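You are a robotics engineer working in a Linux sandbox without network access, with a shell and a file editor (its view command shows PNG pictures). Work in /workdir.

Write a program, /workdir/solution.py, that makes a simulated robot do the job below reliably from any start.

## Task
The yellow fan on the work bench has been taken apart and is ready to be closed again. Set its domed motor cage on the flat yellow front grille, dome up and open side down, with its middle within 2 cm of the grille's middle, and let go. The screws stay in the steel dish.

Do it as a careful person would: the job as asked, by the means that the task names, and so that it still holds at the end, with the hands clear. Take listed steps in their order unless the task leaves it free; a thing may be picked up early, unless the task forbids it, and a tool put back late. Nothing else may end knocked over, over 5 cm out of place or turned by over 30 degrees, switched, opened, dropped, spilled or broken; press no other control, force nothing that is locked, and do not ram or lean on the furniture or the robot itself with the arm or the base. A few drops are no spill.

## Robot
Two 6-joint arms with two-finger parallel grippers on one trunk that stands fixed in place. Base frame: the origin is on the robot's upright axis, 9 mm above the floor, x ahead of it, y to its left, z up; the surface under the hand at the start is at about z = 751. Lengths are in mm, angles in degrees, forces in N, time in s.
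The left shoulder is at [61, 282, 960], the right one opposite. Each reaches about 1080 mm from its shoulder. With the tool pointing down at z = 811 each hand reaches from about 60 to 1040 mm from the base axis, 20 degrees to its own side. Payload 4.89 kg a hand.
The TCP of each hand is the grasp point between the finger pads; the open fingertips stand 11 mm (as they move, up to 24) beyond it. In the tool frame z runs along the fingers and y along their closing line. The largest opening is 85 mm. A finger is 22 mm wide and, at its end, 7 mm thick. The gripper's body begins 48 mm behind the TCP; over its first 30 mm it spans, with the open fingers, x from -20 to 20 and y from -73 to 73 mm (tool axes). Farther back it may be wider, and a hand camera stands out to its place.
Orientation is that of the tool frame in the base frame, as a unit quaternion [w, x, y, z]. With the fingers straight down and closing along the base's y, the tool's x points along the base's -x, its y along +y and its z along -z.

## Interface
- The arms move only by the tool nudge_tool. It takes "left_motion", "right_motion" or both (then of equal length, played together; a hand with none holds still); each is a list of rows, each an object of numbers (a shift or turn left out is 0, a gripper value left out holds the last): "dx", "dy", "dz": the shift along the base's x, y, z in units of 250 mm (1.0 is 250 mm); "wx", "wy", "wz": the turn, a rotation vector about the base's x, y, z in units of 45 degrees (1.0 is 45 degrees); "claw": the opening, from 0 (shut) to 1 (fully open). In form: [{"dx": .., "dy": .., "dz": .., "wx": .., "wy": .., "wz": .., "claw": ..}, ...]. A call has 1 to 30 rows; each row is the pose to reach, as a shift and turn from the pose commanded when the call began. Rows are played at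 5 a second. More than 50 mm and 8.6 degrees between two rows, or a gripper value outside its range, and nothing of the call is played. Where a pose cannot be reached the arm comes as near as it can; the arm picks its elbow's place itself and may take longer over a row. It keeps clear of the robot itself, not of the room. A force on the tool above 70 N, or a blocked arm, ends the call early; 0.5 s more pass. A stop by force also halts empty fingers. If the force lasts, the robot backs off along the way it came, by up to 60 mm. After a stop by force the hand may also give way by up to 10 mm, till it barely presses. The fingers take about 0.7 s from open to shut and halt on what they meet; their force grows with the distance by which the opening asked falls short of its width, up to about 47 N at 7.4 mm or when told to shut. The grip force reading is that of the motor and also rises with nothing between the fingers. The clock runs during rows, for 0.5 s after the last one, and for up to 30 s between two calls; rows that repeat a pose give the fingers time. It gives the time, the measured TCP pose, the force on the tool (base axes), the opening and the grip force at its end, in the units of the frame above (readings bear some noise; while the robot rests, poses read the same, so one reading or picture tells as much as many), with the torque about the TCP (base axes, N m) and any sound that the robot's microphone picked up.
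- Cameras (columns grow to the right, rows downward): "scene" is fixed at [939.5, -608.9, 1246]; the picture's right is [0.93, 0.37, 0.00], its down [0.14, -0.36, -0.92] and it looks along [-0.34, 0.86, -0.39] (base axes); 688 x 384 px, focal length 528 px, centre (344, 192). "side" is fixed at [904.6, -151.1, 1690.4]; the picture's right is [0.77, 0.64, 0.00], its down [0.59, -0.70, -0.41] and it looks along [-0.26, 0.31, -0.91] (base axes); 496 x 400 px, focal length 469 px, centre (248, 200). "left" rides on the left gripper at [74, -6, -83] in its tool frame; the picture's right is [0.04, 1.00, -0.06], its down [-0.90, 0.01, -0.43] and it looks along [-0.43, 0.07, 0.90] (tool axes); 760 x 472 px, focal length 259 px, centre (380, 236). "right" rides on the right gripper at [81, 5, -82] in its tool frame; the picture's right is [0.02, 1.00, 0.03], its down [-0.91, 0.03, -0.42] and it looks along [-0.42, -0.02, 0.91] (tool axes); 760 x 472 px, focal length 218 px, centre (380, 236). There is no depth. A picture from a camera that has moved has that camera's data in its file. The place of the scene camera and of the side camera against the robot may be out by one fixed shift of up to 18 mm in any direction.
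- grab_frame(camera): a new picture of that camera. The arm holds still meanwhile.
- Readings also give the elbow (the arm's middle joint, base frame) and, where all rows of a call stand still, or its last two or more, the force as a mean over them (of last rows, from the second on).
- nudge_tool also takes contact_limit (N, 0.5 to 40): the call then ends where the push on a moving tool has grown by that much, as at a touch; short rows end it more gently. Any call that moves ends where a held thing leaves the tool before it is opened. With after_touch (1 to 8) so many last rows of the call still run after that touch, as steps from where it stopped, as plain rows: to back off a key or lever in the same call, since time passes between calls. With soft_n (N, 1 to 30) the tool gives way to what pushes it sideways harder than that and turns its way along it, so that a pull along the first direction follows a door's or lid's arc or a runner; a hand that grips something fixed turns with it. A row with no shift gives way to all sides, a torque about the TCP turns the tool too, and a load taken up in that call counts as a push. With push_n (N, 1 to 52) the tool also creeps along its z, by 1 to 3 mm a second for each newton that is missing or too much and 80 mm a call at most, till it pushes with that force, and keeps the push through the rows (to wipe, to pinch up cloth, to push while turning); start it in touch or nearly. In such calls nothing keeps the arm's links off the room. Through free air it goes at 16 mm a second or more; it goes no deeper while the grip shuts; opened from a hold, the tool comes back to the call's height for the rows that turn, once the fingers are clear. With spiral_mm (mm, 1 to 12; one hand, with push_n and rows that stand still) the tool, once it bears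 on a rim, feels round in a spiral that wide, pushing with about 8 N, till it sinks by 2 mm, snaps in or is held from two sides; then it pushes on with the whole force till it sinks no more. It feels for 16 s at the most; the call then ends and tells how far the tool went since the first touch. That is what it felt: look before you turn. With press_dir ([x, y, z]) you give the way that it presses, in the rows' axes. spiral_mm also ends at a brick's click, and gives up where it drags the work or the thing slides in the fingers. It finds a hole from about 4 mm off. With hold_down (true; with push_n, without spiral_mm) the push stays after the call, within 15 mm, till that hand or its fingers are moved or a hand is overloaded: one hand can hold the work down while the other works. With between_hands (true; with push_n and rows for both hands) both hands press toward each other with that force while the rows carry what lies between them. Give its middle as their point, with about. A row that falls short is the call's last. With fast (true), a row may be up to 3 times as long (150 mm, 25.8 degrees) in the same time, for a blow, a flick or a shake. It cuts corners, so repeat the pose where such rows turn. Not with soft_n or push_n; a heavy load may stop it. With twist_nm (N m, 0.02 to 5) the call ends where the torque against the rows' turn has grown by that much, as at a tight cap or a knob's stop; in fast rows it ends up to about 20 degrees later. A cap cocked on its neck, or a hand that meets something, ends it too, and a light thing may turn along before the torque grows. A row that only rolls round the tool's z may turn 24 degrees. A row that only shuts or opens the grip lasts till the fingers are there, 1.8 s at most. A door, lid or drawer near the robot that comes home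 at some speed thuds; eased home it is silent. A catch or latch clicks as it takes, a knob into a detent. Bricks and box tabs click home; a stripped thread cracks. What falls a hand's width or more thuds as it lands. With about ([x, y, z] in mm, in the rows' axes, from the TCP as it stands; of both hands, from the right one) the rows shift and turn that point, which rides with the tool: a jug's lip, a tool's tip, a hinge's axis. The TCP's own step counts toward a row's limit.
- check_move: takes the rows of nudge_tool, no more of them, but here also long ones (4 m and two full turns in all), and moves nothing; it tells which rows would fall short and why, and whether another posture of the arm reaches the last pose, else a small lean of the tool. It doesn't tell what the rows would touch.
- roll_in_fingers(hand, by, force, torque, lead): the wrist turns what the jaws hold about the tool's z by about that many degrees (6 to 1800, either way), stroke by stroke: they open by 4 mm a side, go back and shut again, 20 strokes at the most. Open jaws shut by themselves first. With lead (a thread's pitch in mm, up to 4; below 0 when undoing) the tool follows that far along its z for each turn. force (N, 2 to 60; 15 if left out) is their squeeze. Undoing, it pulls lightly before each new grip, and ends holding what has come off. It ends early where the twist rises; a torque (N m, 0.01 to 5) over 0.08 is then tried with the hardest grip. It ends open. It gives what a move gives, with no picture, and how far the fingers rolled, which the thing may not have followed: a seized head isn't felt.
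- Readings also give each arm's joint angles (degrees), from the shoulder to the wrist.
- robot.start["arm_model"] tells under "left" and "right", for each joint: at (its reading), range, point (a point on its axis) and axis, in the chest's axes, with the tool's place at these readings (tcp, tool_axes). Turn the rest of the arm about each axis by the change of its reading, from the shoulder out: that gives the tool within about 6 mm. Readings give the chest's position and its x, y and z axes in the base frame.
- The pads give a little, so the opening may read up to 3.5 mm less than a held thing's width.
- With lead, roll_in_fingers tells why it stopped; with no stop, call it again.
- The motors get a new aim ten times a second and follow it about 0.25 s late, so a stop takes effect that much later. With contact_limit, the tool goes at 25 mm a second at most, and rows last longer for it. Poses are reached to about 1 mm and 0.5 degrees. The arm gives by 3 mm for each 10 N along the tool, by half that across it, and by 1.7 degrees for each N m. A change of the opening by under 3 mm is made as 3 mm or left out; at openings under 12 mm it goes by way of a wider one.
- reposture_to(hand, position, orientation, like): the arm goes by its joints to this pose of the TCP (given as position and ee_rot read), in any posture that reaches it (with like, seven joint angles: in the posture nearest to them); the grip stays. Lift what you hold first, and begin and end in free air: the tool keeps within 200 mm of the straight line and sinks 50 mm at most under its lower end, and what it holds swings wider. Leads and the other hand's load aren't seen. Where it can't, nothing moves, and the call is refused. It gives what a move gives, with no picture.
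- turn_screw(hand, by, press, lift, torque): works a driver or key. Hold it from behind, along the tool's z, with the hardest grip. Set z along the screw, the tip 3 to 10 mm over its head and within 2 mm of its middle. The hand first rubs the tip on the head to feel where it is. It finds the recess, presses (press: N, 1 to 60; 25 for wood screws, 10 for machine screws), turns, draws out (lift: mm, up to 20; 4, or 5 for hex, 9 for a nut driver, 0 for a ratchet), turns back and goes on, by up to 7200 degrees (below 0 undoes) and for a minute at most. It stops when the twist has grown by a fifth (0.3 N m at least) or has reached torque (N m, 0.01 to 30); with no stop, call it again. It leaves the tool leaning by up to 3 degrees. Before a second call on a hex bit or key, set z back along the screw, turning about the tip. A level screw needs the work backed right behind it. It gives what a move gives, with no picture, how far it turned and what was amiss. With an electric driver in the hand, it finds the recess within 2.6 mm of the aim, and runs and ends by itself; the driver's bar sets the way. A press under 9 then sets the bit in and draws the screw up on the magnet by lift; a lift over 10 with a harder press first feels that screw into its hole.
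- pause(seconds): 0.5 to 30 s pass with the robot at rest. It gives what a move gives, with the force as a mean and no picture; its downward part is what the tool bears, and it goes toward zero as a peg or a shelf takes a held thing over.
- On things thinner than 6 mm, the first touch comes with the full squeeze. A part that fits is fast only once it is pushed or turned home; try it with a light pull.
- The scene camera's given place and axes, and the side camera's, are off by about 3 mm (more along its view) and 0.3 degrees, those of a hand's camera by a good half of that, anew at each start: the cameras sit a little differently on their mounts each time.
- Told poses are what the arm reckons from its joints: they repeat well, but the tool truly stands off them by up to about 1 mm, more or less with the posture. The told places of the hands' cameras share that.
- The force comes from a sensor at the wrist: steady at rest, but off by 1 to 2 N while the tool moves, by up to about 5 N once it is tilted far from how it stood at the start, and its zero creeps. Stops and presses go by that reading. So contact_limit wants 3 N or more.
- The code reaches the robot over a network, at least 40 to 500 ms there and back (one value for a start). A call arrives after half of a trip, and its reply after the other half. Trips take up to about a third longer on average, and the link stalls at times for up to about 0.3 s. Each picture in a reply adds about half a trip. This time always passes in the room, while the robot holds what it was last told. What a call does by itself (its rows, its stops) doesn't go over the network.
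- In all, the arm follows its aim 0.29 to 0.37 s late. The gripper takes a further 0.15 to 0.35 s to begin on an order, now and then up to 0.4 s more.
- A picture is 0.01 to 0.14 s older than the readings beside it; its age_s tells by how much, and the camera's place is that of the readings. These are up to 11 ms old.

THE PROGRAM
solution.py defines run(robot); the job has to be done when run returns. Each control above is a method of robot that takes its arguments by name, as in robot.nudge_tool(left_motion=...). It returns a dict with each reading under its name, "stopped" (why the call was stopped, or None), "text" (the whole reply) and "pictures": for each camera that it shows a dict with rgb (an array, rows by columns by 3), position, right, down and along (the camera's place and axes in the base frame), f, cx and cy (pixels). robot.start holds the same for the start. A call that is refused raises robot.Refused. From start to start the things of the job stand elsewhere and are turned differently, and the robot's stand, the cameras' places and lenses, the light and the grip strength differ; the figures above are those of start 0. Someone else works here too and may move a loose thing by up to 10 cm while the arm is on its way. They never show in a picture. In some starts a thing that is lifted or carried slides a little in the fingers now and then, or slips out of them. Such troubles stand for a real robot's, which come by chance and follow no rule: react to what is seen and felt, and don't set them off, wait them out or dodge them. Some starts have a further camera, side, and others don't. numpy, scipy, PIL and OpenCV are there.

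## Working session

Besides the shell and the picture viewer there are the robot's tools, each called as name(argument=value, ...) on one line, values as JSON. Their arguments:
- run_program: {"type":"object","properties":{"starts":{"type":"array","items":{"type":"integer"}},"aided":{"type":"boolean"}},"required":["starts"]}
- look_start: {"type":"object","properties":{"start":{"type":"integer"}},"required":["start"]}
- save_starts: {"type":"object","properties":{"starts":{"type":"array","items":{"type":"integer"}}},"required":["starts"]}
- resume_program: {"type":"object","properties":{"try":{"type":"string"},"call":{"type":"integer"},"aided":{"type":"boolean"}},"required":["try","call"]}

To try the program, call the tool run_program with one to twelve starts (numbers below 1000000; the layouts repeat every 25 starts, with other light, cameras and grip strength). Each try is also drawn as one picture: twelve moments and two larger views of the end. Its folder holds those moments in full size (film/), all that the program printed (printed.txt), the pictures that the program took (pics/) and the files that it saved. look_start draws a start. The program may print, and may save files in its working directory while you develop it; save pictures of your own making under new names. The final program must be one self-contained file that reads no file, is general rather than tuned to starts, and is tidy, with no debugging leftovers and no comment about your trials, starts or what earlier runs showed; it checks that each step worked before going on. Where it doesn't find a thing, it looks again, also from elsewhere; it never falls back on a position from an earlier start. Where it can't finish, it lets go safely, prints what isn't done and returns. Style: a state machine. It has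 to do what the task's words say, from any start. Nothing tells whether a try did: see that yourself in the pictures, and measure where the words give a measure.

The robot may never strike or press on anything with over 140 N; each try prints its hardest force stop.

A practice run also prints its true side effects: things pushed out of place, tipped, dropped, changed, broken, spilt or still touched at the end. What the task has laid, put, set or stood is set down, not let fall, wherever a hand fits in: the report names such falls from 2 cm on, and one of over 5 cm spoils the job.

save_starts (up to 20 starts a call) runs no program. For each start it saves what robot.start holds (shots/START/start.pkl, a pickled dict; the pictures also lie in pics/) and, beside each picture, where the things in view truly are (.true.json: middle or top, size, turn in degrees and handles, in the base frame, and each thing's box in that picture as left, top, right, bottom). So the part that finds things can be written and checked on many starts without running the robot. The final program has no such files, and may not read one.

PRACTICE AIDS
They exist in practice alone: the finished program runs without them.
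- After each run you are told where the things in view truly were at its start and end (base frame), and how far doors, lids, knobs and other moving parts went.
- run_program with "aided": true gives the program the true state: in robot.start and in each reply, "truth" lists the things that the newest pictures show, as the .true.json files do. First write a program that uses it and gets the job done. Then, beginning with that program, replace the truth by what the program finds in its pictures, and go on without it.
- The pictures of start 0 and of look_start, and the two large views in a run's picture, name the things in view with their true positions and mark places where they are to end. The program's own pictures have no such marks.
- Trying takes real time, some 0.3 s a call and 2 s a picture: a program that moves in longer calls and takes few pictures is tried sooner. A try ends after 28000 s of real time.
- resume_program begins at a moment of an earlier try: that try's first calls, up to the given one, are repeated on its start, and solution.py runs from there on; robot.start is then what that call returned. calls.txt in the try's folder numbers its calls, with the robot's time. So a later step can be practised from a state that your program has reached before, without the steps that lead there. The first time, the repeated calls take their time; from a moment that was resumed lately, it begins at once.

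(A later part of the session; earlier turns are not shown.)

```bash
cd /workdir; mkdir -p dev; cat > dev/mont.py <<'E'
import sys, cv2, numpy as np, os
def mont(paths, out, cols, scale=1.0, labels=None):
    ims=[cv2.imread(p) if isinstance(p,str) else p for p in paths]
    ims=[cv2.resize(i,None,fx=scale,fy=scale,interpolation=cv2.INTER_AREA if scale<1 else cv2.INTER_CUBIC) if i is not None else np.zeros((10,10,3),np.uint8) for i in ims]
    H=max(i.shape[0] for i in ims);W=max(i.shape[1] for i in ims)
    rows=(len(ims)+cols-1)//cols
    M=np.zeros((rows*H,cols*W,3),np.uint8)
    for k,i in enumerate(ims):
        r,c=divmod(k,cols);M[r*H:r*H+i.shape[0],c*W:c*W+i.shape[1]]=i
        if labels: cv2.putText(M,str(labels[k]),(c*W+5,r*H+20),0,0.7,(0,0,255),2)
    cv2.imwrite(out,M)
if __name__=='__main__':
    for c in ['scene','side','left','right']:
        mont([f'shots/{s}/pics/000_{c}.png' for s in range(20)],f'dev/m_{c}.png',4,0.65,list(range(20)))
E
python3 dev/mont.py; python3 - <<'E'
import json,pickle,glob
for s in range(20):
    d={}
    for f in glob.glob(f'/workdir/shots/{s}/pics/*.true.json'):
        t=json.load(open(f))
        t=t if isinstance(t,list) else t.get('things',t)
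        for x in t: d[x['name']]=x
    st=pickle.load(open(f'/workdir/shots/{s}/start.pkl','rb'))
    print(s,st['left_position'],st['right_position'])
    for k in sorted(d):
        print('    ',{a:b for a,b in d[k].items() if 'box' not in a}) if 'fan' in k else None
    print('    ',[k for k in d if 'fan' not in k])
E
```

```text
0 [548.1, 289.6, 1011.5] [527.4, -189.8, 1104.3]
     {'name': 'desk fan', 'centre': [947.0, 219.0, 767.0], 'size': [217.0, 217.0, 32.0], 'yaw': -128.0, 'tilt': 0, 'foot_top_z': [751.0, 783.0]}
     {'name': 'desk fan cord', 'centre': [734.0, -148.0, 772.0], 'corners': [[838.0, -194.0, 753.0], [885.0, -102.0, 758.0], [638.0, -94.0, 879.0], [664.0, -193.0, 754.0]], 'top_z': 885.0}
     {'name': 'desk fan impeller', 'centre': [677.0, -28.0, 775.0], 'moves': 'turns', 'axis': [0.0, 0.0, 1.0], 'pivot': [677.0, -28.0, 770.0], 'now': -0.0, 'shut_open': [0.0, 360.0]}
     {'name': 'desk fan motor cage', 'centre': [672.0, -36.0, 821.0], 'size': [180.0, 198.0, 116.0], 'yaw': -31.0, 'tilt': 0, 'foot_top_z': [763.0, 879.0]}
     {'name': 'desk fan switch', 'centre': [679.0, -13.0, 884.0], 'moves': 'slides', 'axis': [0.86, -0.51, 0.0], 'now': 0.0, 'shut_open': [0.0, 12.0]}
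     ['sponge']
1 [677.7, 390.8, 1033.0] [536.9, -161.2, 1066.8]
     {'name': 'desk fan', 'centre': [939.0, 169.0, 784.0], 'size': [217.0, 217.0, 32.0], 'yaw': -129.0, 'tilt': 0, 'foot_top_z': [768.0, 800.0]}
     {'name': 'desk fan cord', 'centre': [798.0, -149.0, 790.0], 'corners': [[907.0, -265.0, 771.0], [877.0, -40.0, 789.0], [691.0, -97.0, 770.0], [709.0, -235.0, 770.0]], 'top_z': 908.0}
     {'name': 'desk fan impeller', 'centre': [750.0, 9.0, 792.0], 'moves': 'turns', 'axis': [0.0, 0.0, 1.0], 'pivot': [750.0, 9.0, 787.0], 'now': 10.5, 'shut_open': [0.0, 360.0]}
     {'name': 'desk fan motor cage', 'centre': [757.0, 3.0, 838.0], 'size': [180.0, 198.0, 116.0], 'yaw': 46.0, 'tilt': 0, 'foot_top_z': [780.0, 896.0]}
     {'name': 'desk fan plug', 'centre': [860.0, -186.0, 775.0], 'size': [35.0, 14.0, 50.0], 'yaw': 51.0, 'tilt': 90, 'foot_top_z': [768.0, 782.0]}
     {'name': 'desk fan switch', 'centre': [736.0, 15.0, 901.0], 'moves': 'slides', 'axis': [0.7, 0.71, 0.0], 'now': 0.0, 'shut_open': [0.0, 12.0]}
     ['sponge', 'torch']
2 [513.4, 225.4, 1115.6] [503.2, -246.8, 1092.4]
     {'name': 'desk fan', 'centre': [908.0, 86.0, 770.0], 'size': [217.0, 217.0, 32.0], 'yaw': -135.0, 'tilt': 0, 'foot_top_z': [754.0, 786.0]}
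     {'name': 'desk fan cord', 'centre': [626.0, -243.0, 776.0], 'corners': [[717.0, -341.0, 756.0], [864.0, -290.0, 760.0], [579.0, -90.0, 891.0], [502.0, -276.0, 756.0]], 'top_z': 892.0}
     {'name': 'desk fan impeller', 'centre': [668.0, -137.0, 778.0], 'moves': 'turns', 'axis': [0.0, 0.0, 1.0], 'pivot': [668.0, -137.0, 773.0], 'now': -12.9, 'shut_open': [0.0, 360.0]}
     {'name': 'desk fan motor cage', 'centre': [660.0, -132.0, 824.0], 'size': [180.0, 198.0, 116.0], 'yaw': -124.0, 'tilt': 0, 'foot_top_z': [766.0, 881.0]}
     {'name': 'desk fan switch', 'centre': [682.0, -140.0, 886.0], 'moves': 'slides', 'axis': [-0.56, -0.83, 0.0], 'now': 0.0, 'shut_open': [0.0, 12.0]}
     ['sponge']
3 [524.4, 197.5, 1065.1] [703.1, -313.3, 1033.3]
     {'name': 'desk fan', 'centre': [923.0, 62.0, 774.0], 'size': [217.0, 217.0, 32.0], 'yaw': -133.0, 'tilt': 0, 'foot_top_z': [758.0, 790.0]}
     {'name': 'desk fan cord', 'centre': [745.0, -224.0, 780.0], 'corners': [[782.0, -391.0, 761.0], [864.0, -130.0, 771.0], [672.0, -151.0, 761.0], [623.0, -286.0, 761.0]], 'top_z': 898.0}
     {'name': 'desk fan impeller', 'centre': [711.0, -93.0, 782.0], 'moves': 'turns', 'axis': [0.0, 0.0, 1.0], 'pivot': [711.0, -93.0, 777.0], 'now': 0.0, 'shut_open': [0.0, 360.0]}
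     {'name': 'desk fan motor cage', 'centre': [720.0, -96.0, 828.0], 'size': [180.0, 198.0, 116.0], 'yaw': 75.0, 'tilt': 0, 'foot_top_z': [770.0, 886.0]}
     {'name': 'desk fan plug', 'centre': [791.0, -302.0, 765.0], 'size': [35.0, 14.0, 50.0], 'yaw': 19.0, 'tilt': 90, 'foot_top_z': [758.0, 772.0]}
     {'name': 'desk fan switch', 'centre': [696.0, -95.0, 891.0], 'moves': 'slides', 'axis': [0.26, 0.97, 0.0], 'now': 0.0, 'shut_open': [0.0, 12.0]}
     ['sponge', 'torch', 'spares drawer']
4 [573.4, 325.6, 1070.9] [542.4, -138.1, 1050.6]
     {'name': 'desk fan', 'centre': [913.0, 191.0, 769.0], 'size': [217.0, 217.0, 32.0], 'yaw': -129.0, 'tilt': 0, 'foot_top_z': [753.0, 785.0]}
     {'name': 'desk fan cord', 'centre': [763.0, -130.0, 781.0], 'corners': [[866.0, -202.0, 756.0], [818.0, -24.0, 793.0], [695.0, -53.0, 881.0], [692.0, -220.0, 756.0]], 'top_z': 893.0}
     {'name': 'desk fan impeller', 'centre': [686.0, 24.0, 777.0], 'moves': 'turns', 'axis': [0.0, 0.0, 1.0], 'pivot': [686.0, 24.0, 772.0], 'now': -7.7, 'shut_open': [0.0, 360.0]}
     {'name': 'desk fan motor cage', 'centre': [687.0, 14.0, 823.0], 'size': [180.0, 198.0, 116.0], 'yaw': 7.0, 'tilt': 0, 'foot_top_z': [765.0, 881.0]}
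     {'name': 'desk fan plug', 'centre': [815.0, -183.0, 760.0], 'size': [35.0, 14.0, 50.0], 'yaw': 135.0, 'tilt': 90, 'foot_top_z': [753.0, 767.0]}
     {'name': 'desk fan switch', 'centre': [678.0, 37.0, 886.0], 'moves': 'slides', 'axis': [0.99, 0.12, 0.0], 'now': 0.0, 'shut_open': [0.0, 12.0]}
     ['sponge', 'spares drawer']
5 [620.4, 268.3, 1037.9] [530.2, -183.3, 1106.2]
     {'name': 'desk fan', 'centre': [976.0, 136.0, 772.0], 'size': [217.0, 217.0, 32.0], 'yaw': -133.0, 'tilt': 0, 'foot_top_z': [756.0, 788.0]}
     {'name': 'desk fan cord', 'centre': [792.0, -176.0, 780.0], 'corners': [[871.0, -303.0, 760.0], [905.0, -67.0, 777.0], [792.0, -74.0, 884.0], [665.0, -254.0, 758.0]], 'top_z': 895.0}
     {'name': 'desk fan impeller', 'centre': [752.0, -9.0, 780.0], 'moves': 'turns', 'axis': [0.0, 0.0, 1.0], 'pivot': [752.0, -9.0, 775.0], 'now': -11.6, 'shut_open': [0.0, 360.0]}
     {'name': 'desk fan motor cage', 'centre': [757.0, -17.0, 826.0], 'size': [180.0, 198.0, 116.0], 'yaw': 32.0, 'tilt': 0, 'foot_top_z': [768.0, 884.0]}
     {'name': 'desk fan switch', 'centre': [739.0, 0.0, 889.0], 'moves': 'slides', 'axis': [0.85, 0.53, 0.0], 'now': 0.0, 'shut_open': [0.0, 12.0]}
     ['sponge']
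6 [612.5, 302.3, 1090.2] [596.2, -208.5, 1011.9]
     {'name': 'desk fan', 'centre': [942.0, 68.0, 772.0], 'size': [217.0, 217.0, 32.0], 'yaw': -139.0, 'tilt': 0, 'foot_top_z': [756.0, 788.0]}
     {'name': 'desk fan cord', 'centre': [734.0, -206.0, 778.0], 'corners': [[780.0, -362.0, 758.0], [827.0, -73.0, 760.0], [707.0, -36.0, 891.0], [623.0, -326.0, 758.0]], 'top_z': 892.0}
     {'name': 'desk fan impeller', 'centre': [659.0, -104.0, 780.0], 'moves': 'turns', 'axis': [0.0, 0.0, 1.0], 'pivot': [659.0, -104.0, 775.0], 'now': 3.5, 'shut_open': [0.0, 360.0]}
     {'name': 'desk fan motor cage', 'centre': [664.0, -97.0, 826.0], 'size': [180.0, 198.0, 116.0], 'yaw': 146.0, 'tilt': 0, 'foot_top_z': [768.0, 883.0]}
     {'name': 'desk fan plug', 'centre': [732.0, -272.0, 763.0], 'size': [35.0, 14.0, 50.0], 'yaw': 51.0, 'tilt': 90, 'foot_top_z': [756.0, 770.0]}
     {'name': 'desk fan switch', 'centre': [656.0, -119.0, 888.0], 'moves': 'slides', 'axis': [-0.83, 0.56, 0.0], 'now': 0.0, 'shut_open': [0.0, 12.0]}
     ['sponge', 'torch', 'spares drawer']
7 [659.4, 186.8, 1031.9] [623.1, -301.4, 1112.4]
     {'name': 'desk fan', 'centre': [943.0, 56.0, 769.0], 'size': [217.0, 217.0, 32.0], 'yaw': -141.0, 'tilt': 0, 'foot_top_z': [753.0, 785.0]}
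     {'name': 'desk fan cord', 'centre': [687.0, -234.0, 774.0], 'corners': [[697.0, -395.0, 755.0], [761.0, -120.0, 756.0], [642.0, -127.0, 891.0], [601.0, -343.0, 755.0]], 'top_z': 892.0}
     {'name': 'desk fan impeller', 'centre': [568.0, -173.0, 777.0], 'moves': 'turns', 'axis': [0.0, 0.0, 1.0], 'pivot': [568.0, -173.0, 772.0], 'now': 0.3, 'shut_open': [0.0, 360.0]}
     {'name': 'desk fan motor cage', 'centre': [576.0, -168.0, 823.0], 'size': [180.0, 198.0, 116.0], 'yaw': 122.0, 'tilt': 0, 'foot_top_z': [765.0, 880.0]}
     {'name': 'desk fan plug', 'centre': [781.0, -206.0, 760.0], 'size': [35.0, 14.0, 50.0], 'yaw': -5.0, 'tilt': 90, 'foot_top_z': [753.0, 767.0]}
     {'name': 'desk fan switch', 'centre': [560.0, -185.0, 885.0], 'moves': 'slides', 'axis': [-0.52, 0.85, 0.0], 'now': 0.0, 'shut_open': [0.0, 12.0]}
     ['torch', 'sponge']
8 [629.5, 392.0, 1069.5] [532.7, -176.0, 1087.5]
     {'name': 'desk fan', 'centre': [913.0, 193.0, 778.0], 'size': [217.0, 217.0, 32.0], 'yaw': -130.0, 'tilt': 0, 'foot_top_z': [762.0, 794.0]}
     {'name': 'desk fan cord', 'centre': [648.0, -111.0, 783.0], 'corners': [[859.0, -207.0, 768.0], [634.0, 51.0, 885.0], [564.0, -39.0, 774.0], [701.0, -243.0, 764.0]], 'top_z': 894.0}
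     {'name': 'desk fan impeller', 'centre': [720.0, -12.0, 786.0], 'moves': 'turns', 'axis': [0.0, 0.0, 1.0], 'pivot': [720.0, -12.0, 781.0], 'now': -6.8, 'shut_open': [0.0, 360.0]}
     {'name': 'desk fan motor cage', 'centre': [713.0, -6.0, 831.0], 'size': [180.0, 198.0, 116.0], 'yaw': -135.0, 'tilt': 0, 'foot_top_z': [774.0, 889.0]}
     {'name': 'desk fan plug', 'centre': [820.0, -167.0, 769.0], 'size': [35.0, 14.0, 50.0], 'yaw': 47.0, 'tilt': 90, 'foot_top_z': [762.0, 776.0]}
     {'name': 'desk fan switch', 'centre': [734.0, -18.0, 894.0], 'moves': 'slides', 'axis': [-0.71, -0.7, 0.0], 'now': 0.0, 'shut_open': [0.0, 12.0]}
     ['sponge']
9 [619.7, 240.9, 1120.5] [622.4, -234.6, 1046.6]
     {'name': 'desk fan', 'centre': [937.0, 110.0, 779.0], 'size': [217.0, 217.0, 32.0], 'yaw': -131.0, 'tilt': 0, 'foot_top_z': [763.0, 795.0]}
     {'name': 'desk fan cord', 'centre': [750.0, -176.0, 787.0], 'corners': [[759.0, -309.0, 765.0], [835.0, -217.0, 765.0], [788.0, -43.0, 792.0], [648.0, -239.0, 765.0]], 'top_z': 902.0}
     {'name': 'desk fan impeller', 'centre': [638.0, -121.0, 787.0], 'moves': 'turns', 'axis': [0.0, 0.0, 1.0], 'pivot': [638.0, -121.0, 782.0], 'now': -17.9, 'shut_open': [0.0, 360.0]}
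     {'name': 'desk fan motor cage', 'centre': [648.0, -123.0, 833.0], 'size': [180.0, 198.0, 116.0], 'yaw': 80.0, 'tilt': 0, 'foot_top_z': [775.0, 891.0]}
     {'name': 'desk fan plug', 'centre': [767.0, -224.0, 770.0], 'size': [35.0, 14.0, 50.0], 'yaw': 131.0, 'tilt': 90, 'foot_top_z': [763.0, 777.0]}
     {'name': 'desk fan switch', 'centre': [624.0, -125.0, 895.0], 'moves': 'slides', 'axis': [0.17, 0.99, 0.0], 'now': 0.0, 'shut_open': [0.0, 12.0]}
     ['sponge', 'torch', 'spares drawer']
10 [549.6, 268.4, 1060.5] [613.3, -338.5, 1105.1]
     {'name': 'desk fan', 'centre': [945.0, 65.0, 768.0], 'size': [217.0, 217.0, 32.0], 'yaw': -140.0, 'tilt': 0, 'foot_top_z': [752.0, 784.0]}
     {'name': 'desk fan cord', 'centre': [759.0, -232.0, 773.0], 'corners': [[798.0, -343.0, 754.0], [857.0, -136.0, 761.0], [681.0, -184.0, 754.0], [661.0, -336.0, 754.0]], 'top_z': 891.0}
     {'name': 'desk fan impeller', 'centre': [696.0, -99.0, 775.0], 'moves': 'turns', 'axis': [0.0, 0.0, 1.0], 'pivot': [696.0, -99.0, 771.0], 'now': -8.7, 'shut_open': [0.0, 360.0]}
     {'name': 'desk fan motor cage', 'centre': [704.0, -103.0, 821.0], 'size': [180.0, 198.0, 116.0], 'yaw': 62.0, 'tilt': 0, 'foot_top_z': [764.0, 879.0]}
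     {'name': 'desk fan plug', 'centre': [768.0, -269.0, 759.0], 'size': [35.0, 14.0, 50.0], 'yaw': 106.0, 'tilt': 90, 'foot_top_z': [752.0, 766.0]}
     {'name': 'desk fan switch', 'centre': [681.0, -98.0, 884.0], 'moves': 'slides', 'axis': [0.47, 0.88, 0.0], 'now': 0.0, 'shut_open': [0.0, 12.0]}
     ['sponge', 'torch']
11 [359.5, 537.8, 1108.7] [466.2, 90.1, 1030.6]
     {'name': 'desk fan', 'centre': [611.0, 639.0, 782.0], 'size': [217.0, 217.0, 32.0], 'yaw': -94.0, 'tilt': 0, 'foot_top_z': [766.0, 798.0]}
     {'name': 'desk fan cord', 'centre': [658.0, 293.0, 787.0], 'corners': [[769.0, 219.0, 768.0], [653.0, 437.0, 807.0], [555.0, 270.0, 768.0], [646.0, 152.0, 768.0]], 'top_z': 907.0}
     {'name': 'desk fan impeller', 'centre': [535.0, 404.0, 790.0], 'moves': 'turns', 'axis': [0.0, 0.0, 1.0], 'pivot': [535.0, 404.0, 785.0], 'now': 0.6, 'shut_open': [0.0, 360.0]}
     {'name': 'desk fan motor cage', 'centre': [544.0, 406.0, 836.0], 'size': [180.0, 198.0, 116.0], 'yaw': 103.0, 'tilt': 0, 'foot_top_z': [778.0, 894.0]}
     {'name': 'desk fan plug', 'centre': [669.0, 312.0, 773.0], 'size': [35.0, 14.0, 50.0], 'yaw': 81.0, 'tilt': 90, 'foot_top_z': [766.0, 780.0]}
     {'name': 'desk fan switch', 'centre': [523.0, 395.0, 899.0], 'moves': 'slides', 'axis': [-0.22, 0.98, 0.0], 'now': 0.0, 'shut_open': [0.0, 12.0]}
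     ['sponge', 'torch']
12 [652.1, 190.5, 1041.0] [557.3, -280.8, 1067.0]
     {'name': 'desk fan', 'centre': [971.0, 65.0, 767.0], 'size': [217.0, 217.0, 32.0], 'yaw': -137.0, 'tilt': 0, 'foot_top_z': [751.0, 783.0]}
     {'name': 'desk fan cord', 'centre': [751.0, -239.0, 780.0], 'corners': [[768.0, -376.0, 753.0], [869.0, -164.0, 797.0], [709.0, -164.0, 754.0], [645.0, -308.0, 753.0]], 'top_z': 890.0}
     {'name': 'desk fan impeller', 'centre': [751.0, -100.0, 775.0], 'moves': 'turns', 'axis': [0.0, 0.0, 1.0], 'pivot': [751.0, -100.0, 770.0], 'now': -17.7, 'shut_open': [0.0, 360.0]}
     {'name': 'desk fan motor cage', 'centre': [749.0, -110.0, 821.0], 'size': [180.0, 198.0, 116.0], 'yaw': -10.0, 'tilt': 0, 'foot_top_z': [763.0, 879.0]}
     {'name': 'desk fan plug', 'centre': [796.0, -233.0, 758.0], 'size': [35.0, 14.0, 50.0], 'yaw': -6.0, 'tilt': 90, 'foot_top_z': [751.0, 765.0]}
     {'name': 'desk fan switch', 'centre': [748.0, -86.0, 883.0], 'moves': 'slides', 'axis': [0.98, -0.18, 0.0], 'now': 0.0, 'shut_open': [0.0, 12.0]}
     ['sponge', 'torch']
13 [545.6, 126.8, 1081.5] [497.9, -257.8, 1124.8]
     {'name': 'desk fan', 'centre': [964.0, -43.0, 779.0], 'size': [217.0, 217.0, 32.0], 'yaw': -142.0, 'tilt': 0, 'foot_top_z': [763.0, 795.0]}
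     {'name': 'desk fan cord', 'centre': [617.0, -316.0, 784.0], 'corners': [[729.0, -446.0, 766.0], [771.0, -379.0, 769.0], [541.0, -194.0, 893.0], [510.0, -210.0, 828.0]], 'top_z': 897.0}
     {'name': 'desk fan impeller', 'centre': [627.0, -241.0, 787.0], 'moves': 'turns', 'axis': [0.0, 0.0, 1.0], 'pivot': [627.0, -241.0, 782.0], 'now': 4.1, 'shut_open': [0.0, 360.0]}
     {'name': 'desk fan motor cage', 'centre': [619.0, -235.0, 833.0], 'size': [180.0, 198.0, 116.0], 'yaw': -125.0, 'tilt': 0, 'foot_top_z': [775.0, 891.0]}
     {'name': 'desk fan plug', 'centre': [743.0, -318.0, 770.0], 'size': [35.0, 14.0, 50.0], 'yaw': 26.0, 'tilt': 90, 'foot_top_z': [763.0, 777.0]}
     {'name': 'desk fan switch', 'centre': [642.0, -243.0, 896.0], 'moves': 'slides', 'axis': [-0.57, -0.82, 0.0], 'now': 0.0, 'shut_open': [0.0, 12.0]}
     ['sponge']
14 [550.2, 107.4, 1131.1] [601.6, -288.0, 1049.5]
     {'name': 'desk fan', 'centre': [959.0, 22.0, 784.0], 'size': [217.0, 217.0, 32.0], 'yaw': -136.0, 'tilt': 0, 'foot_top_z': [768.0, 800.0]}
     {'name': 'desk fan cord', 'centre': [794.0, -356.0, 796.0], 'corners': [[886.0, -438.0, 770.0], [876.0, -233.0, 772.0], [651.0, -272.0, 891.0], [743.0, -471.0, 772.0]], 'top_z': 906.0}
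     {'name': 'desk fan impeller', 'centre': [692.0, -206.0, 792.0], 'moves': 'turns', 'axis': [0.0, 0.0, 1.0], 'pivot': [692.0, -206.0, 787.0], 'now': -18.3, 'shut_open': [0.0, 360.0]}
     {'name': 'desk fan motor cage', 'centre': [687.0, -214.0, 838.0], 'size': [180.0, 198.0, 116.0], 'yaw': -32.0, 'tilt': 0, 'foot_top_z': [780.0, 896.0]}
     {'name': 'desk fan plug', 'centre': [809.0, -253.0, 775.0], 'size': [35.0, 14.0, 50.0], 'yaw': 115.0, 'tilt': 90, 'foot_top_z': [768.0, 782.0]}
     {'name': 'desk fan switch', 'centre': [694.0, -191.0, 901.0], 'moves': 'slides', 'axis': [0.85, -0.53, 0.0], 'now': 0.0, 'shut_open': [0.0, 12.0]}
     ['sponge', 'torch', 'spares drawer']
15 [625.6, 209.8, 1062.4] [643.7, -466.7, 1050.3]
     {'name': 'desk fan', 'centre': [972.0, -35.0, 786.0], 'size': [217.0, 217.0, 32.0], 'yaw': -141.0, 'tilt': 0, 'foot_top_z': [770.0, 802.0]}
     {'name': 'desk fan cord', 'centre': [703.0, -331.0, 791.0], 'corners': [[793.0, -458.0, 772.0], [870.0, -392.0, 774.0], [623.0, -221.0, 898.0], [590.0, -255.0, 875.0]], 'top_z': 903.0}
     {'name': 'desk fan impeller', 'centre': [699.0, -211.0, 794.0], 'moves': 'turns', 'axis': [0.0, 0.0, 1.0], 'pivot': [699.0, -211.0, 789.0], 'now': -0.3, 'shut_open': [0.0, 360.0]}
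     {'name': 'desk fan motor cage', 'centre': [690.0, -212.0, 840.0], 'size': [180.0, 198.0, 116.0], 'yaw': -83.0, 'tilt': 0, 'foot_top_z': [782.0, 897.0]}
     {'name': 'desk fan plug', 'centre': [822.0, -341.0, 777.0], 'size': [35.0, 14.0, 50.0], 'yaw': 51.0, 'tilt': 90, 'foot_top_z': [770.0, 784.0]}
     {'name': 'desk fan switch', 'centre': [712.0, -204.0, 902.0], 'moves': 'slides', 'axis': [0.13, -0.99, 0.0], 'now': 0.0, 'shut_open': [0.0, 12.0]}
     ['sponge', 'torch']
16 [583.1, 197.4, 1034.7] [523.9, -198.4, 1091.9]
     {'name': 'desk fan', 'centre': [950.0, 82.0, 771.0], 'size': [217.0, 217.0, 32.0], 'yaw': -134.0, 'tilt': 0, 'foot_top_z': [755.0, 787.0]}
     {'name': 'desk fan cord', 'centre': [699.0, -250.0, 777.0], 'corners': [[832.0, -329.0, 758.0], [880.0, -248.0, 762.0], [587.0, -161.0, 878.0], [563.0, -201.0, 860.0]], 'top_z': 889.0}
     {'name': 'desk fan impeller', 'centre': [659.0, -133.0, 779.0], 'moves': 'turns', 'axis': [0.0, 0.0, 1.0], 'pivot': [659.0, -133.0, 774.0], 'now': -0.2, 'shut_open': [0.0, 360.0]}
     {'name': 'desk fan motor cage', 'centre': [651.0, -136.0, 825.0], 'size': [180.0, 198.0, 116.0], 'yaw': -69.0, 'tilt': 0, 'foot_top_z': [767.0, 883.0]}
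     {'name': 'desk fan switch', 'centre': [670.0, -123.0, 888.0], 'moves': 'slides', 'axis': [0.36, -0.93, 0.0], 'now': 0.0, 'shut_open': [0.0, 12.0]}
     ['sponge']
17 [563.9, 290.3, 1111.4] [621.6, -235.1, 1057.0]
     {'name': 'desk fan', 'centre': [966.0, 128.0, 780.0], 'size': [217.0, 217.0, 32.0], 'yaw': -132.0, 'tilt': 0, 'foot_top_z': [764.0, 796.0]}
     {'name': 'desk fan cord', 'centre': [802.0, -274.0, 796.0], 'corners': [[920.0, -318.0, 766.0], [774.0, -159.0, 826.0], [647.0, -161.0, 900.0], [826.0, -414.0, 767.0]], 'top_z': 902.0}
     {'name': 'desk fan impeller', 'centre': [704.0, -102.0, 788.0], 'moves': 'turns', 'axis': [0.0, 0.0, 1.0], 'pivot': [704.0, -102.0, 783.0], 'now': -34.6, 'shut_open': [0.0, 360.0]}
     {'name': 'desk fan motor cage', 'centre': [697.0, -108.0, 833.0], 'size': [180.0, 198.0, 116.0], 'yaw': -45.0, 'tilt': 0, 'foot_top_z': [776.0, 891.0]}
     {'name': 'desk fan plug', 'centre': [750.0, -295.0, 772.0], 'size': [35.0, 14.0, 50.0], 'yaw': 122.0, 'tilt': 82, 'foot_top_z': [761.0, 782.0]}
     {'name': 'desk fan switch', 'centre': [710.0, -87.0, 896.0], 'moves': 'slides', 'axis': [0.7, -0.71, 0.0], 'now': 0.0, 'shut_open': [0.0, 12.0]}
     ['sponge', 'torch']
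18 [554.6, 235.7, 1119.1] [524.2, -317.0, 1043.6]
     {'name': 'desk fan', 'centre': [947.0, 109.0, 774.0], 'size': [217.0, 217.0, 32.0], 'yaw': -131.0, 'tilt': 0, 'foot_top_z': [758.0, 790.0]}
     {'name': 'desk fan cord', 'centre': [668.0, -252.0, 779.0], 'corners': [[812.0, -331.0, 760.0], [819.0, -226.0, 765.0], [536.0, -164.0, 871.0], [526.0, -194.0, 812.0]], 'top_z': 892.0}
     {'name': 'desk fan impeller', 'centre': [641.0, -209.0, 782.0], 'moves': 'turns', 'axis': [0.0, 0.0, 1.0], 'pivot': [641.0, -209.0, 777.0], 'now': -0.0, 'shut_open': [0.0, 360.0]}
     {'name': 'desk fan motor cage', 'centre': [634.0, -204.0, 827.0], 'size': [180.0, 198.0, 116.0], 'yaw': -124.0, 'tilt': 0, 'foot_top_z': [770.0, 885.0]}
     {'name': 'desk fan plug', 'centre': [816.0, -190.0, 765.0], 'size': [35.0, 14.0, 50.0], 'yaw': 5.0, 'tilt': 90, 'foot_top_z': [758.0, 772.0]}
     {'name': 'desk fan switch', 'centre': [656.0, -212.0, 890.0], 'moves': 'slides', 'axis': [-0.55, -0.83, 0.0], 'now': 0.0, 'shut_open': [0.0, 12.0]}
     ['sponge', 'torch']
19 [554.4, 86.1, 1093.8] [509.0, -384.4, 1103.3]
     {'name': 'desk fan', 'centre': [929.0, -25.0, 781.0], 'size': [217.0, 217.0, 32.0], 'yaw': -139.0, 'tilt': 0, 'foot_top_z': [765.0, 797.0]}
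     {'name': 'desk fan cord', 'centre': [658.0, -311.0, 786.0], 'corners': [[740.0, -398.0, 767.0], [814.0, -295.0, 768.0], [645.0, -211.0, 767.0], [528.0, -317.0, 874.0]], 'top_z': 899.0}
     {'name': 'desk fan impeller', 'centre': [607.0, -231.0, 789.0], 'moves': 'turns', 'axis': [0.0, 0.0, 1.0], 'pivot': [607.0, -231.0, 784.0], 'now': -0.2, 'shut_open': [0.0, 360.0]}
     {'name': 'desk fan motor cage', 'centre': [599.0, -237.0, 835.0], 'size': [180.0, 198.0, 116.0], 'yaw': -54.0, 'tilt': 0, 'foot_top_z': [777.0, 893.0]}
     {'name': 'desk fan plug', 'centre': [751.0, -314.0, 772.0], 'size': [35.0, 14.0, 50.0], 'yaw': 124.0, 'tilt': 90, 'foot_top_z': [765.0, 779.0]}
     {'name': 'desk fan switch', 'centre': [614.0, -218.0, 897.0], 'moves': 'slides', 'axis': [0.59, -0.81, 0.0], 'now': 0.0, 'shut_open': [0.0, 12.0]}
     ['sponge', 'torch']
```

View /workdir/dev/m_scene.png

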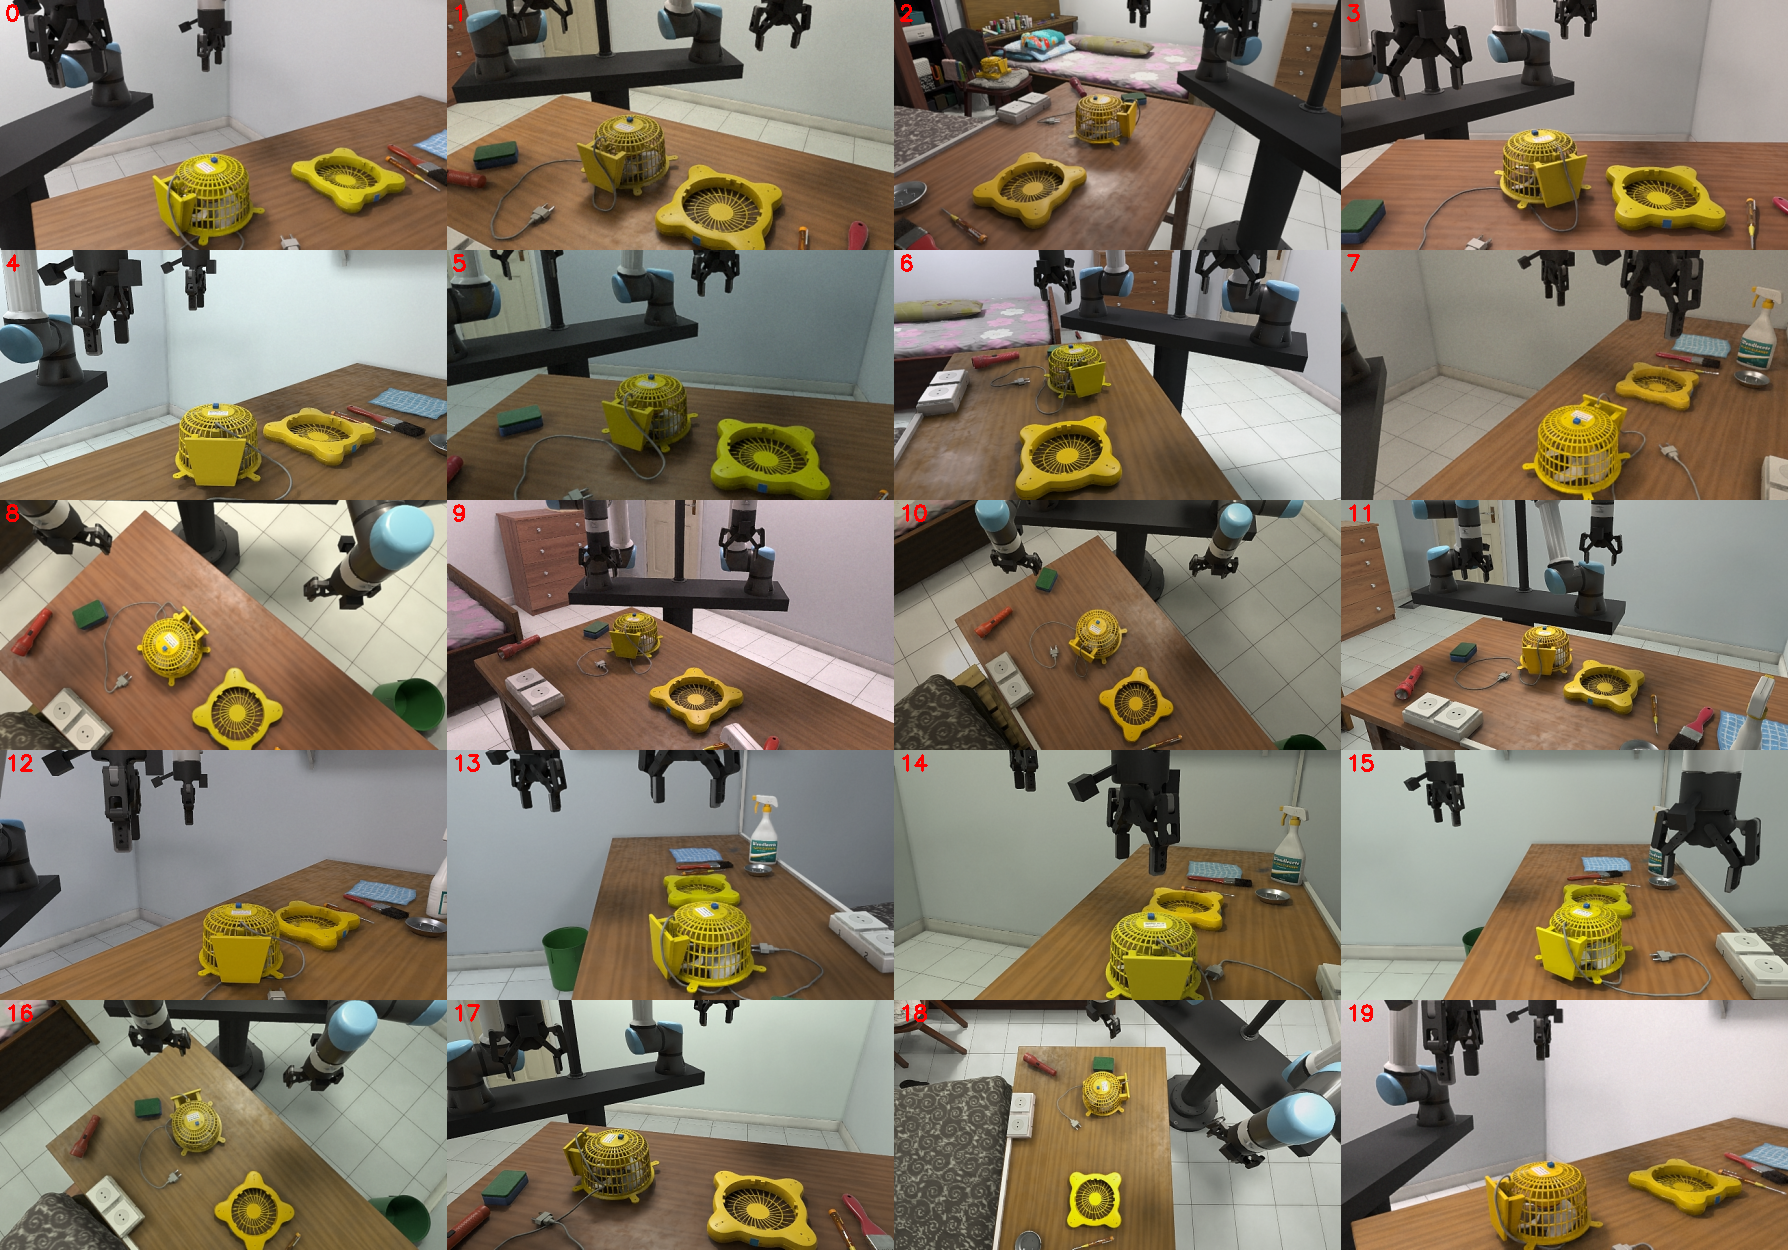

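View /workdir/dev/m_side.png

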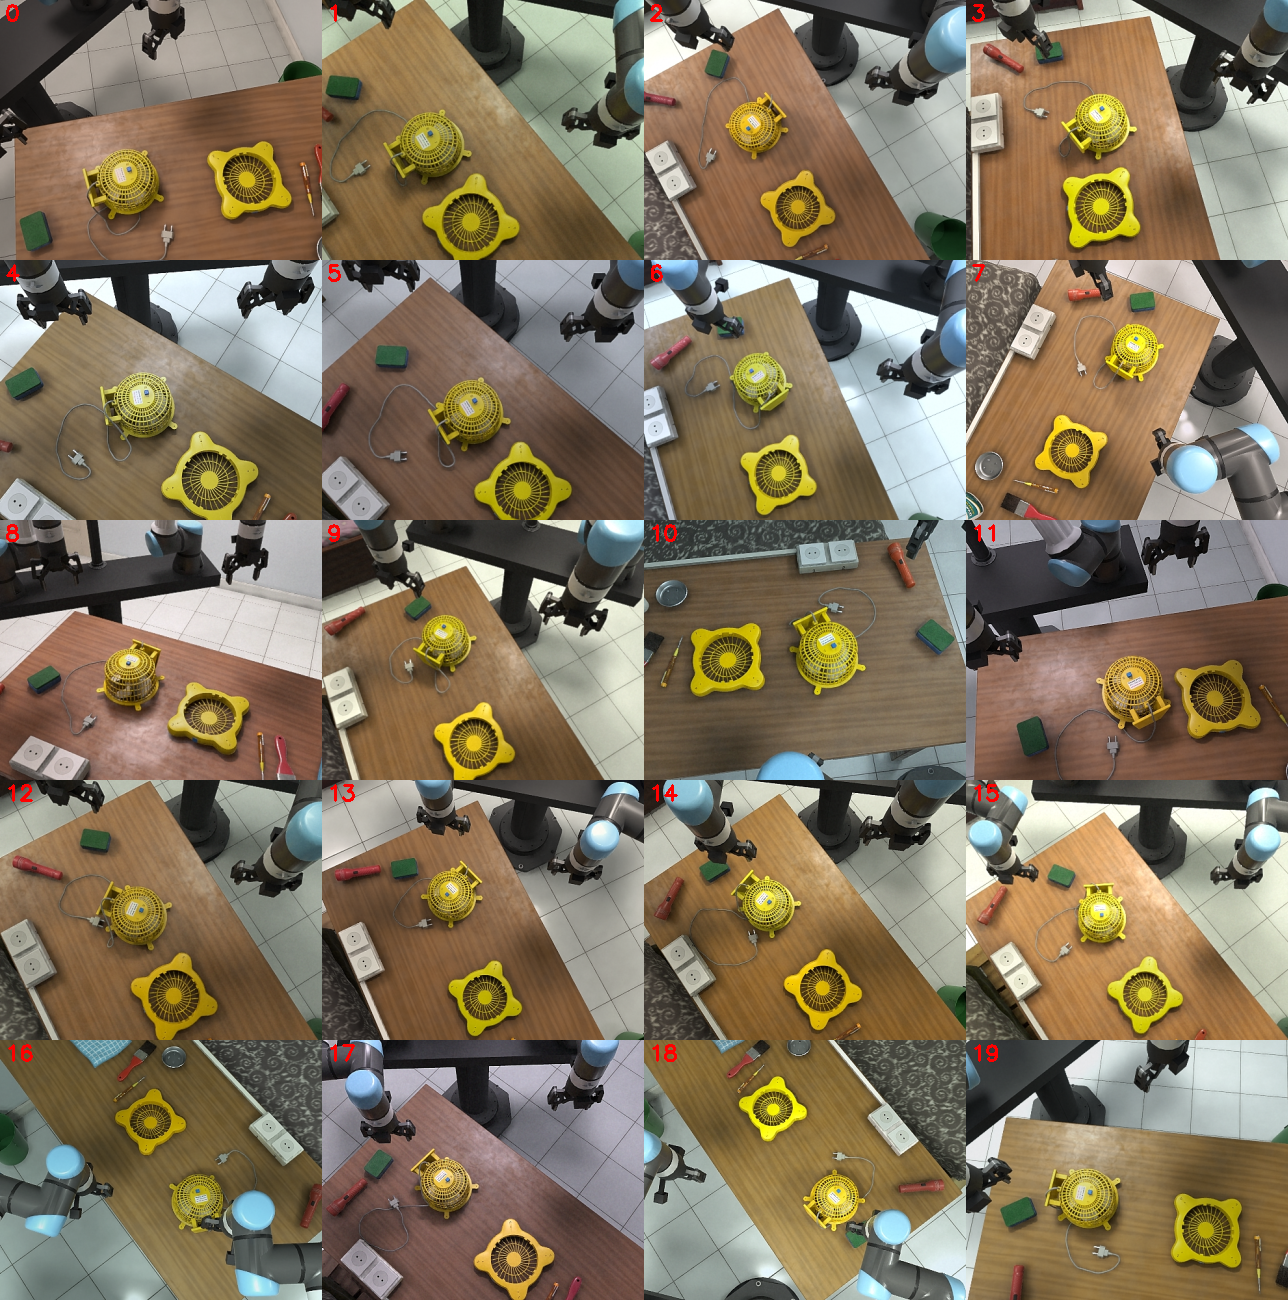

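View /workdir/dev/m_right.png

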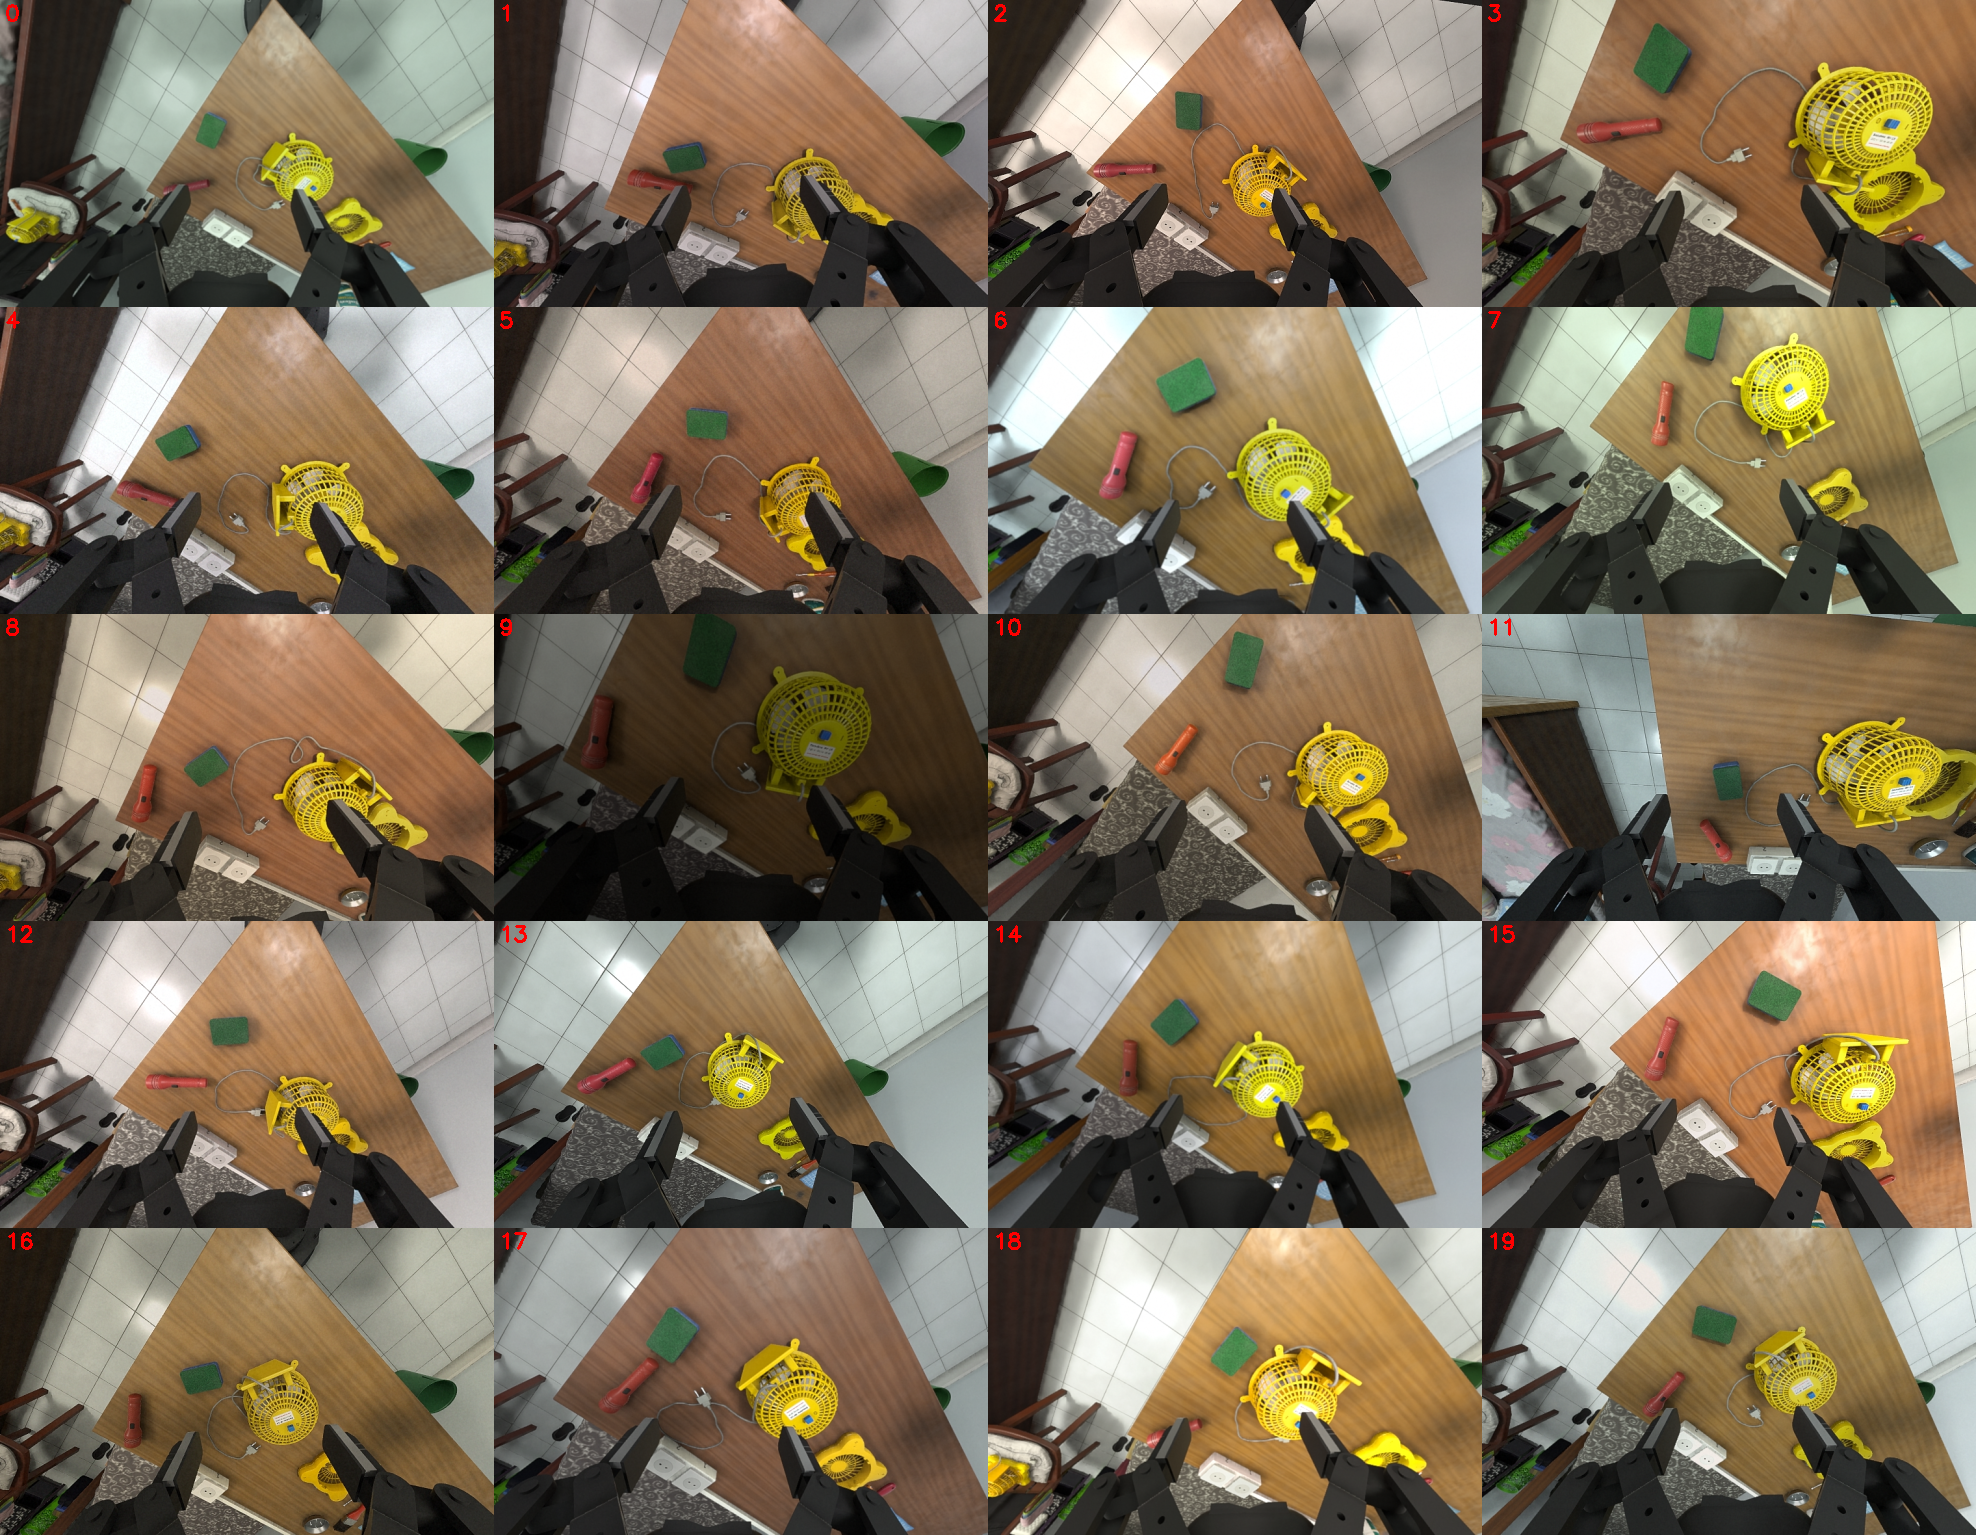

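```bash
cd /workdir; cat > dev/crop.py <<'E'
import json,cv2,numpy as np,sys
sys.path.insert(0,'dev')
from mont import mont
ims=[];lab=[]
for s,c in [(3,'scene'),(4,'scene'),(5,'scene'),(13,'scene'),(19,'scene'),(0,'scene'),(7,'right'),(15,'right'),(3,'right'),(1,'side'),(10,'side'),(17,'scene')]:
    t=json.load(open(f'shots/{s}/pics/000_{c}.true.json'))['things']
    b=[x for x in t if x['name']=='desk fan motor cage'][0]['box']
    im=cv2.imread(f'shots/{s}/pics/000_{c}.png')
    cx,cy=(b[0]+b[2])//2,(b[1]+b[3])//2
    r=int(max(b[2]-b[0],b[3]-b[1])*0.6)
    im=cv2.copyMakeBorder(im,200,200,200,200,0)
    ims.append(cv2.resize(im[cy+200-r:cy+200+r,cx+200-r:cx+200+r],(480,480),interpolation=cv2.INTER_CUBIC));lab.append(f'{s}{c}')
mont(ims,'dev/crop.png',4,1,lab)
E
python3 dev/crop.py
```

```text
(no output)
```

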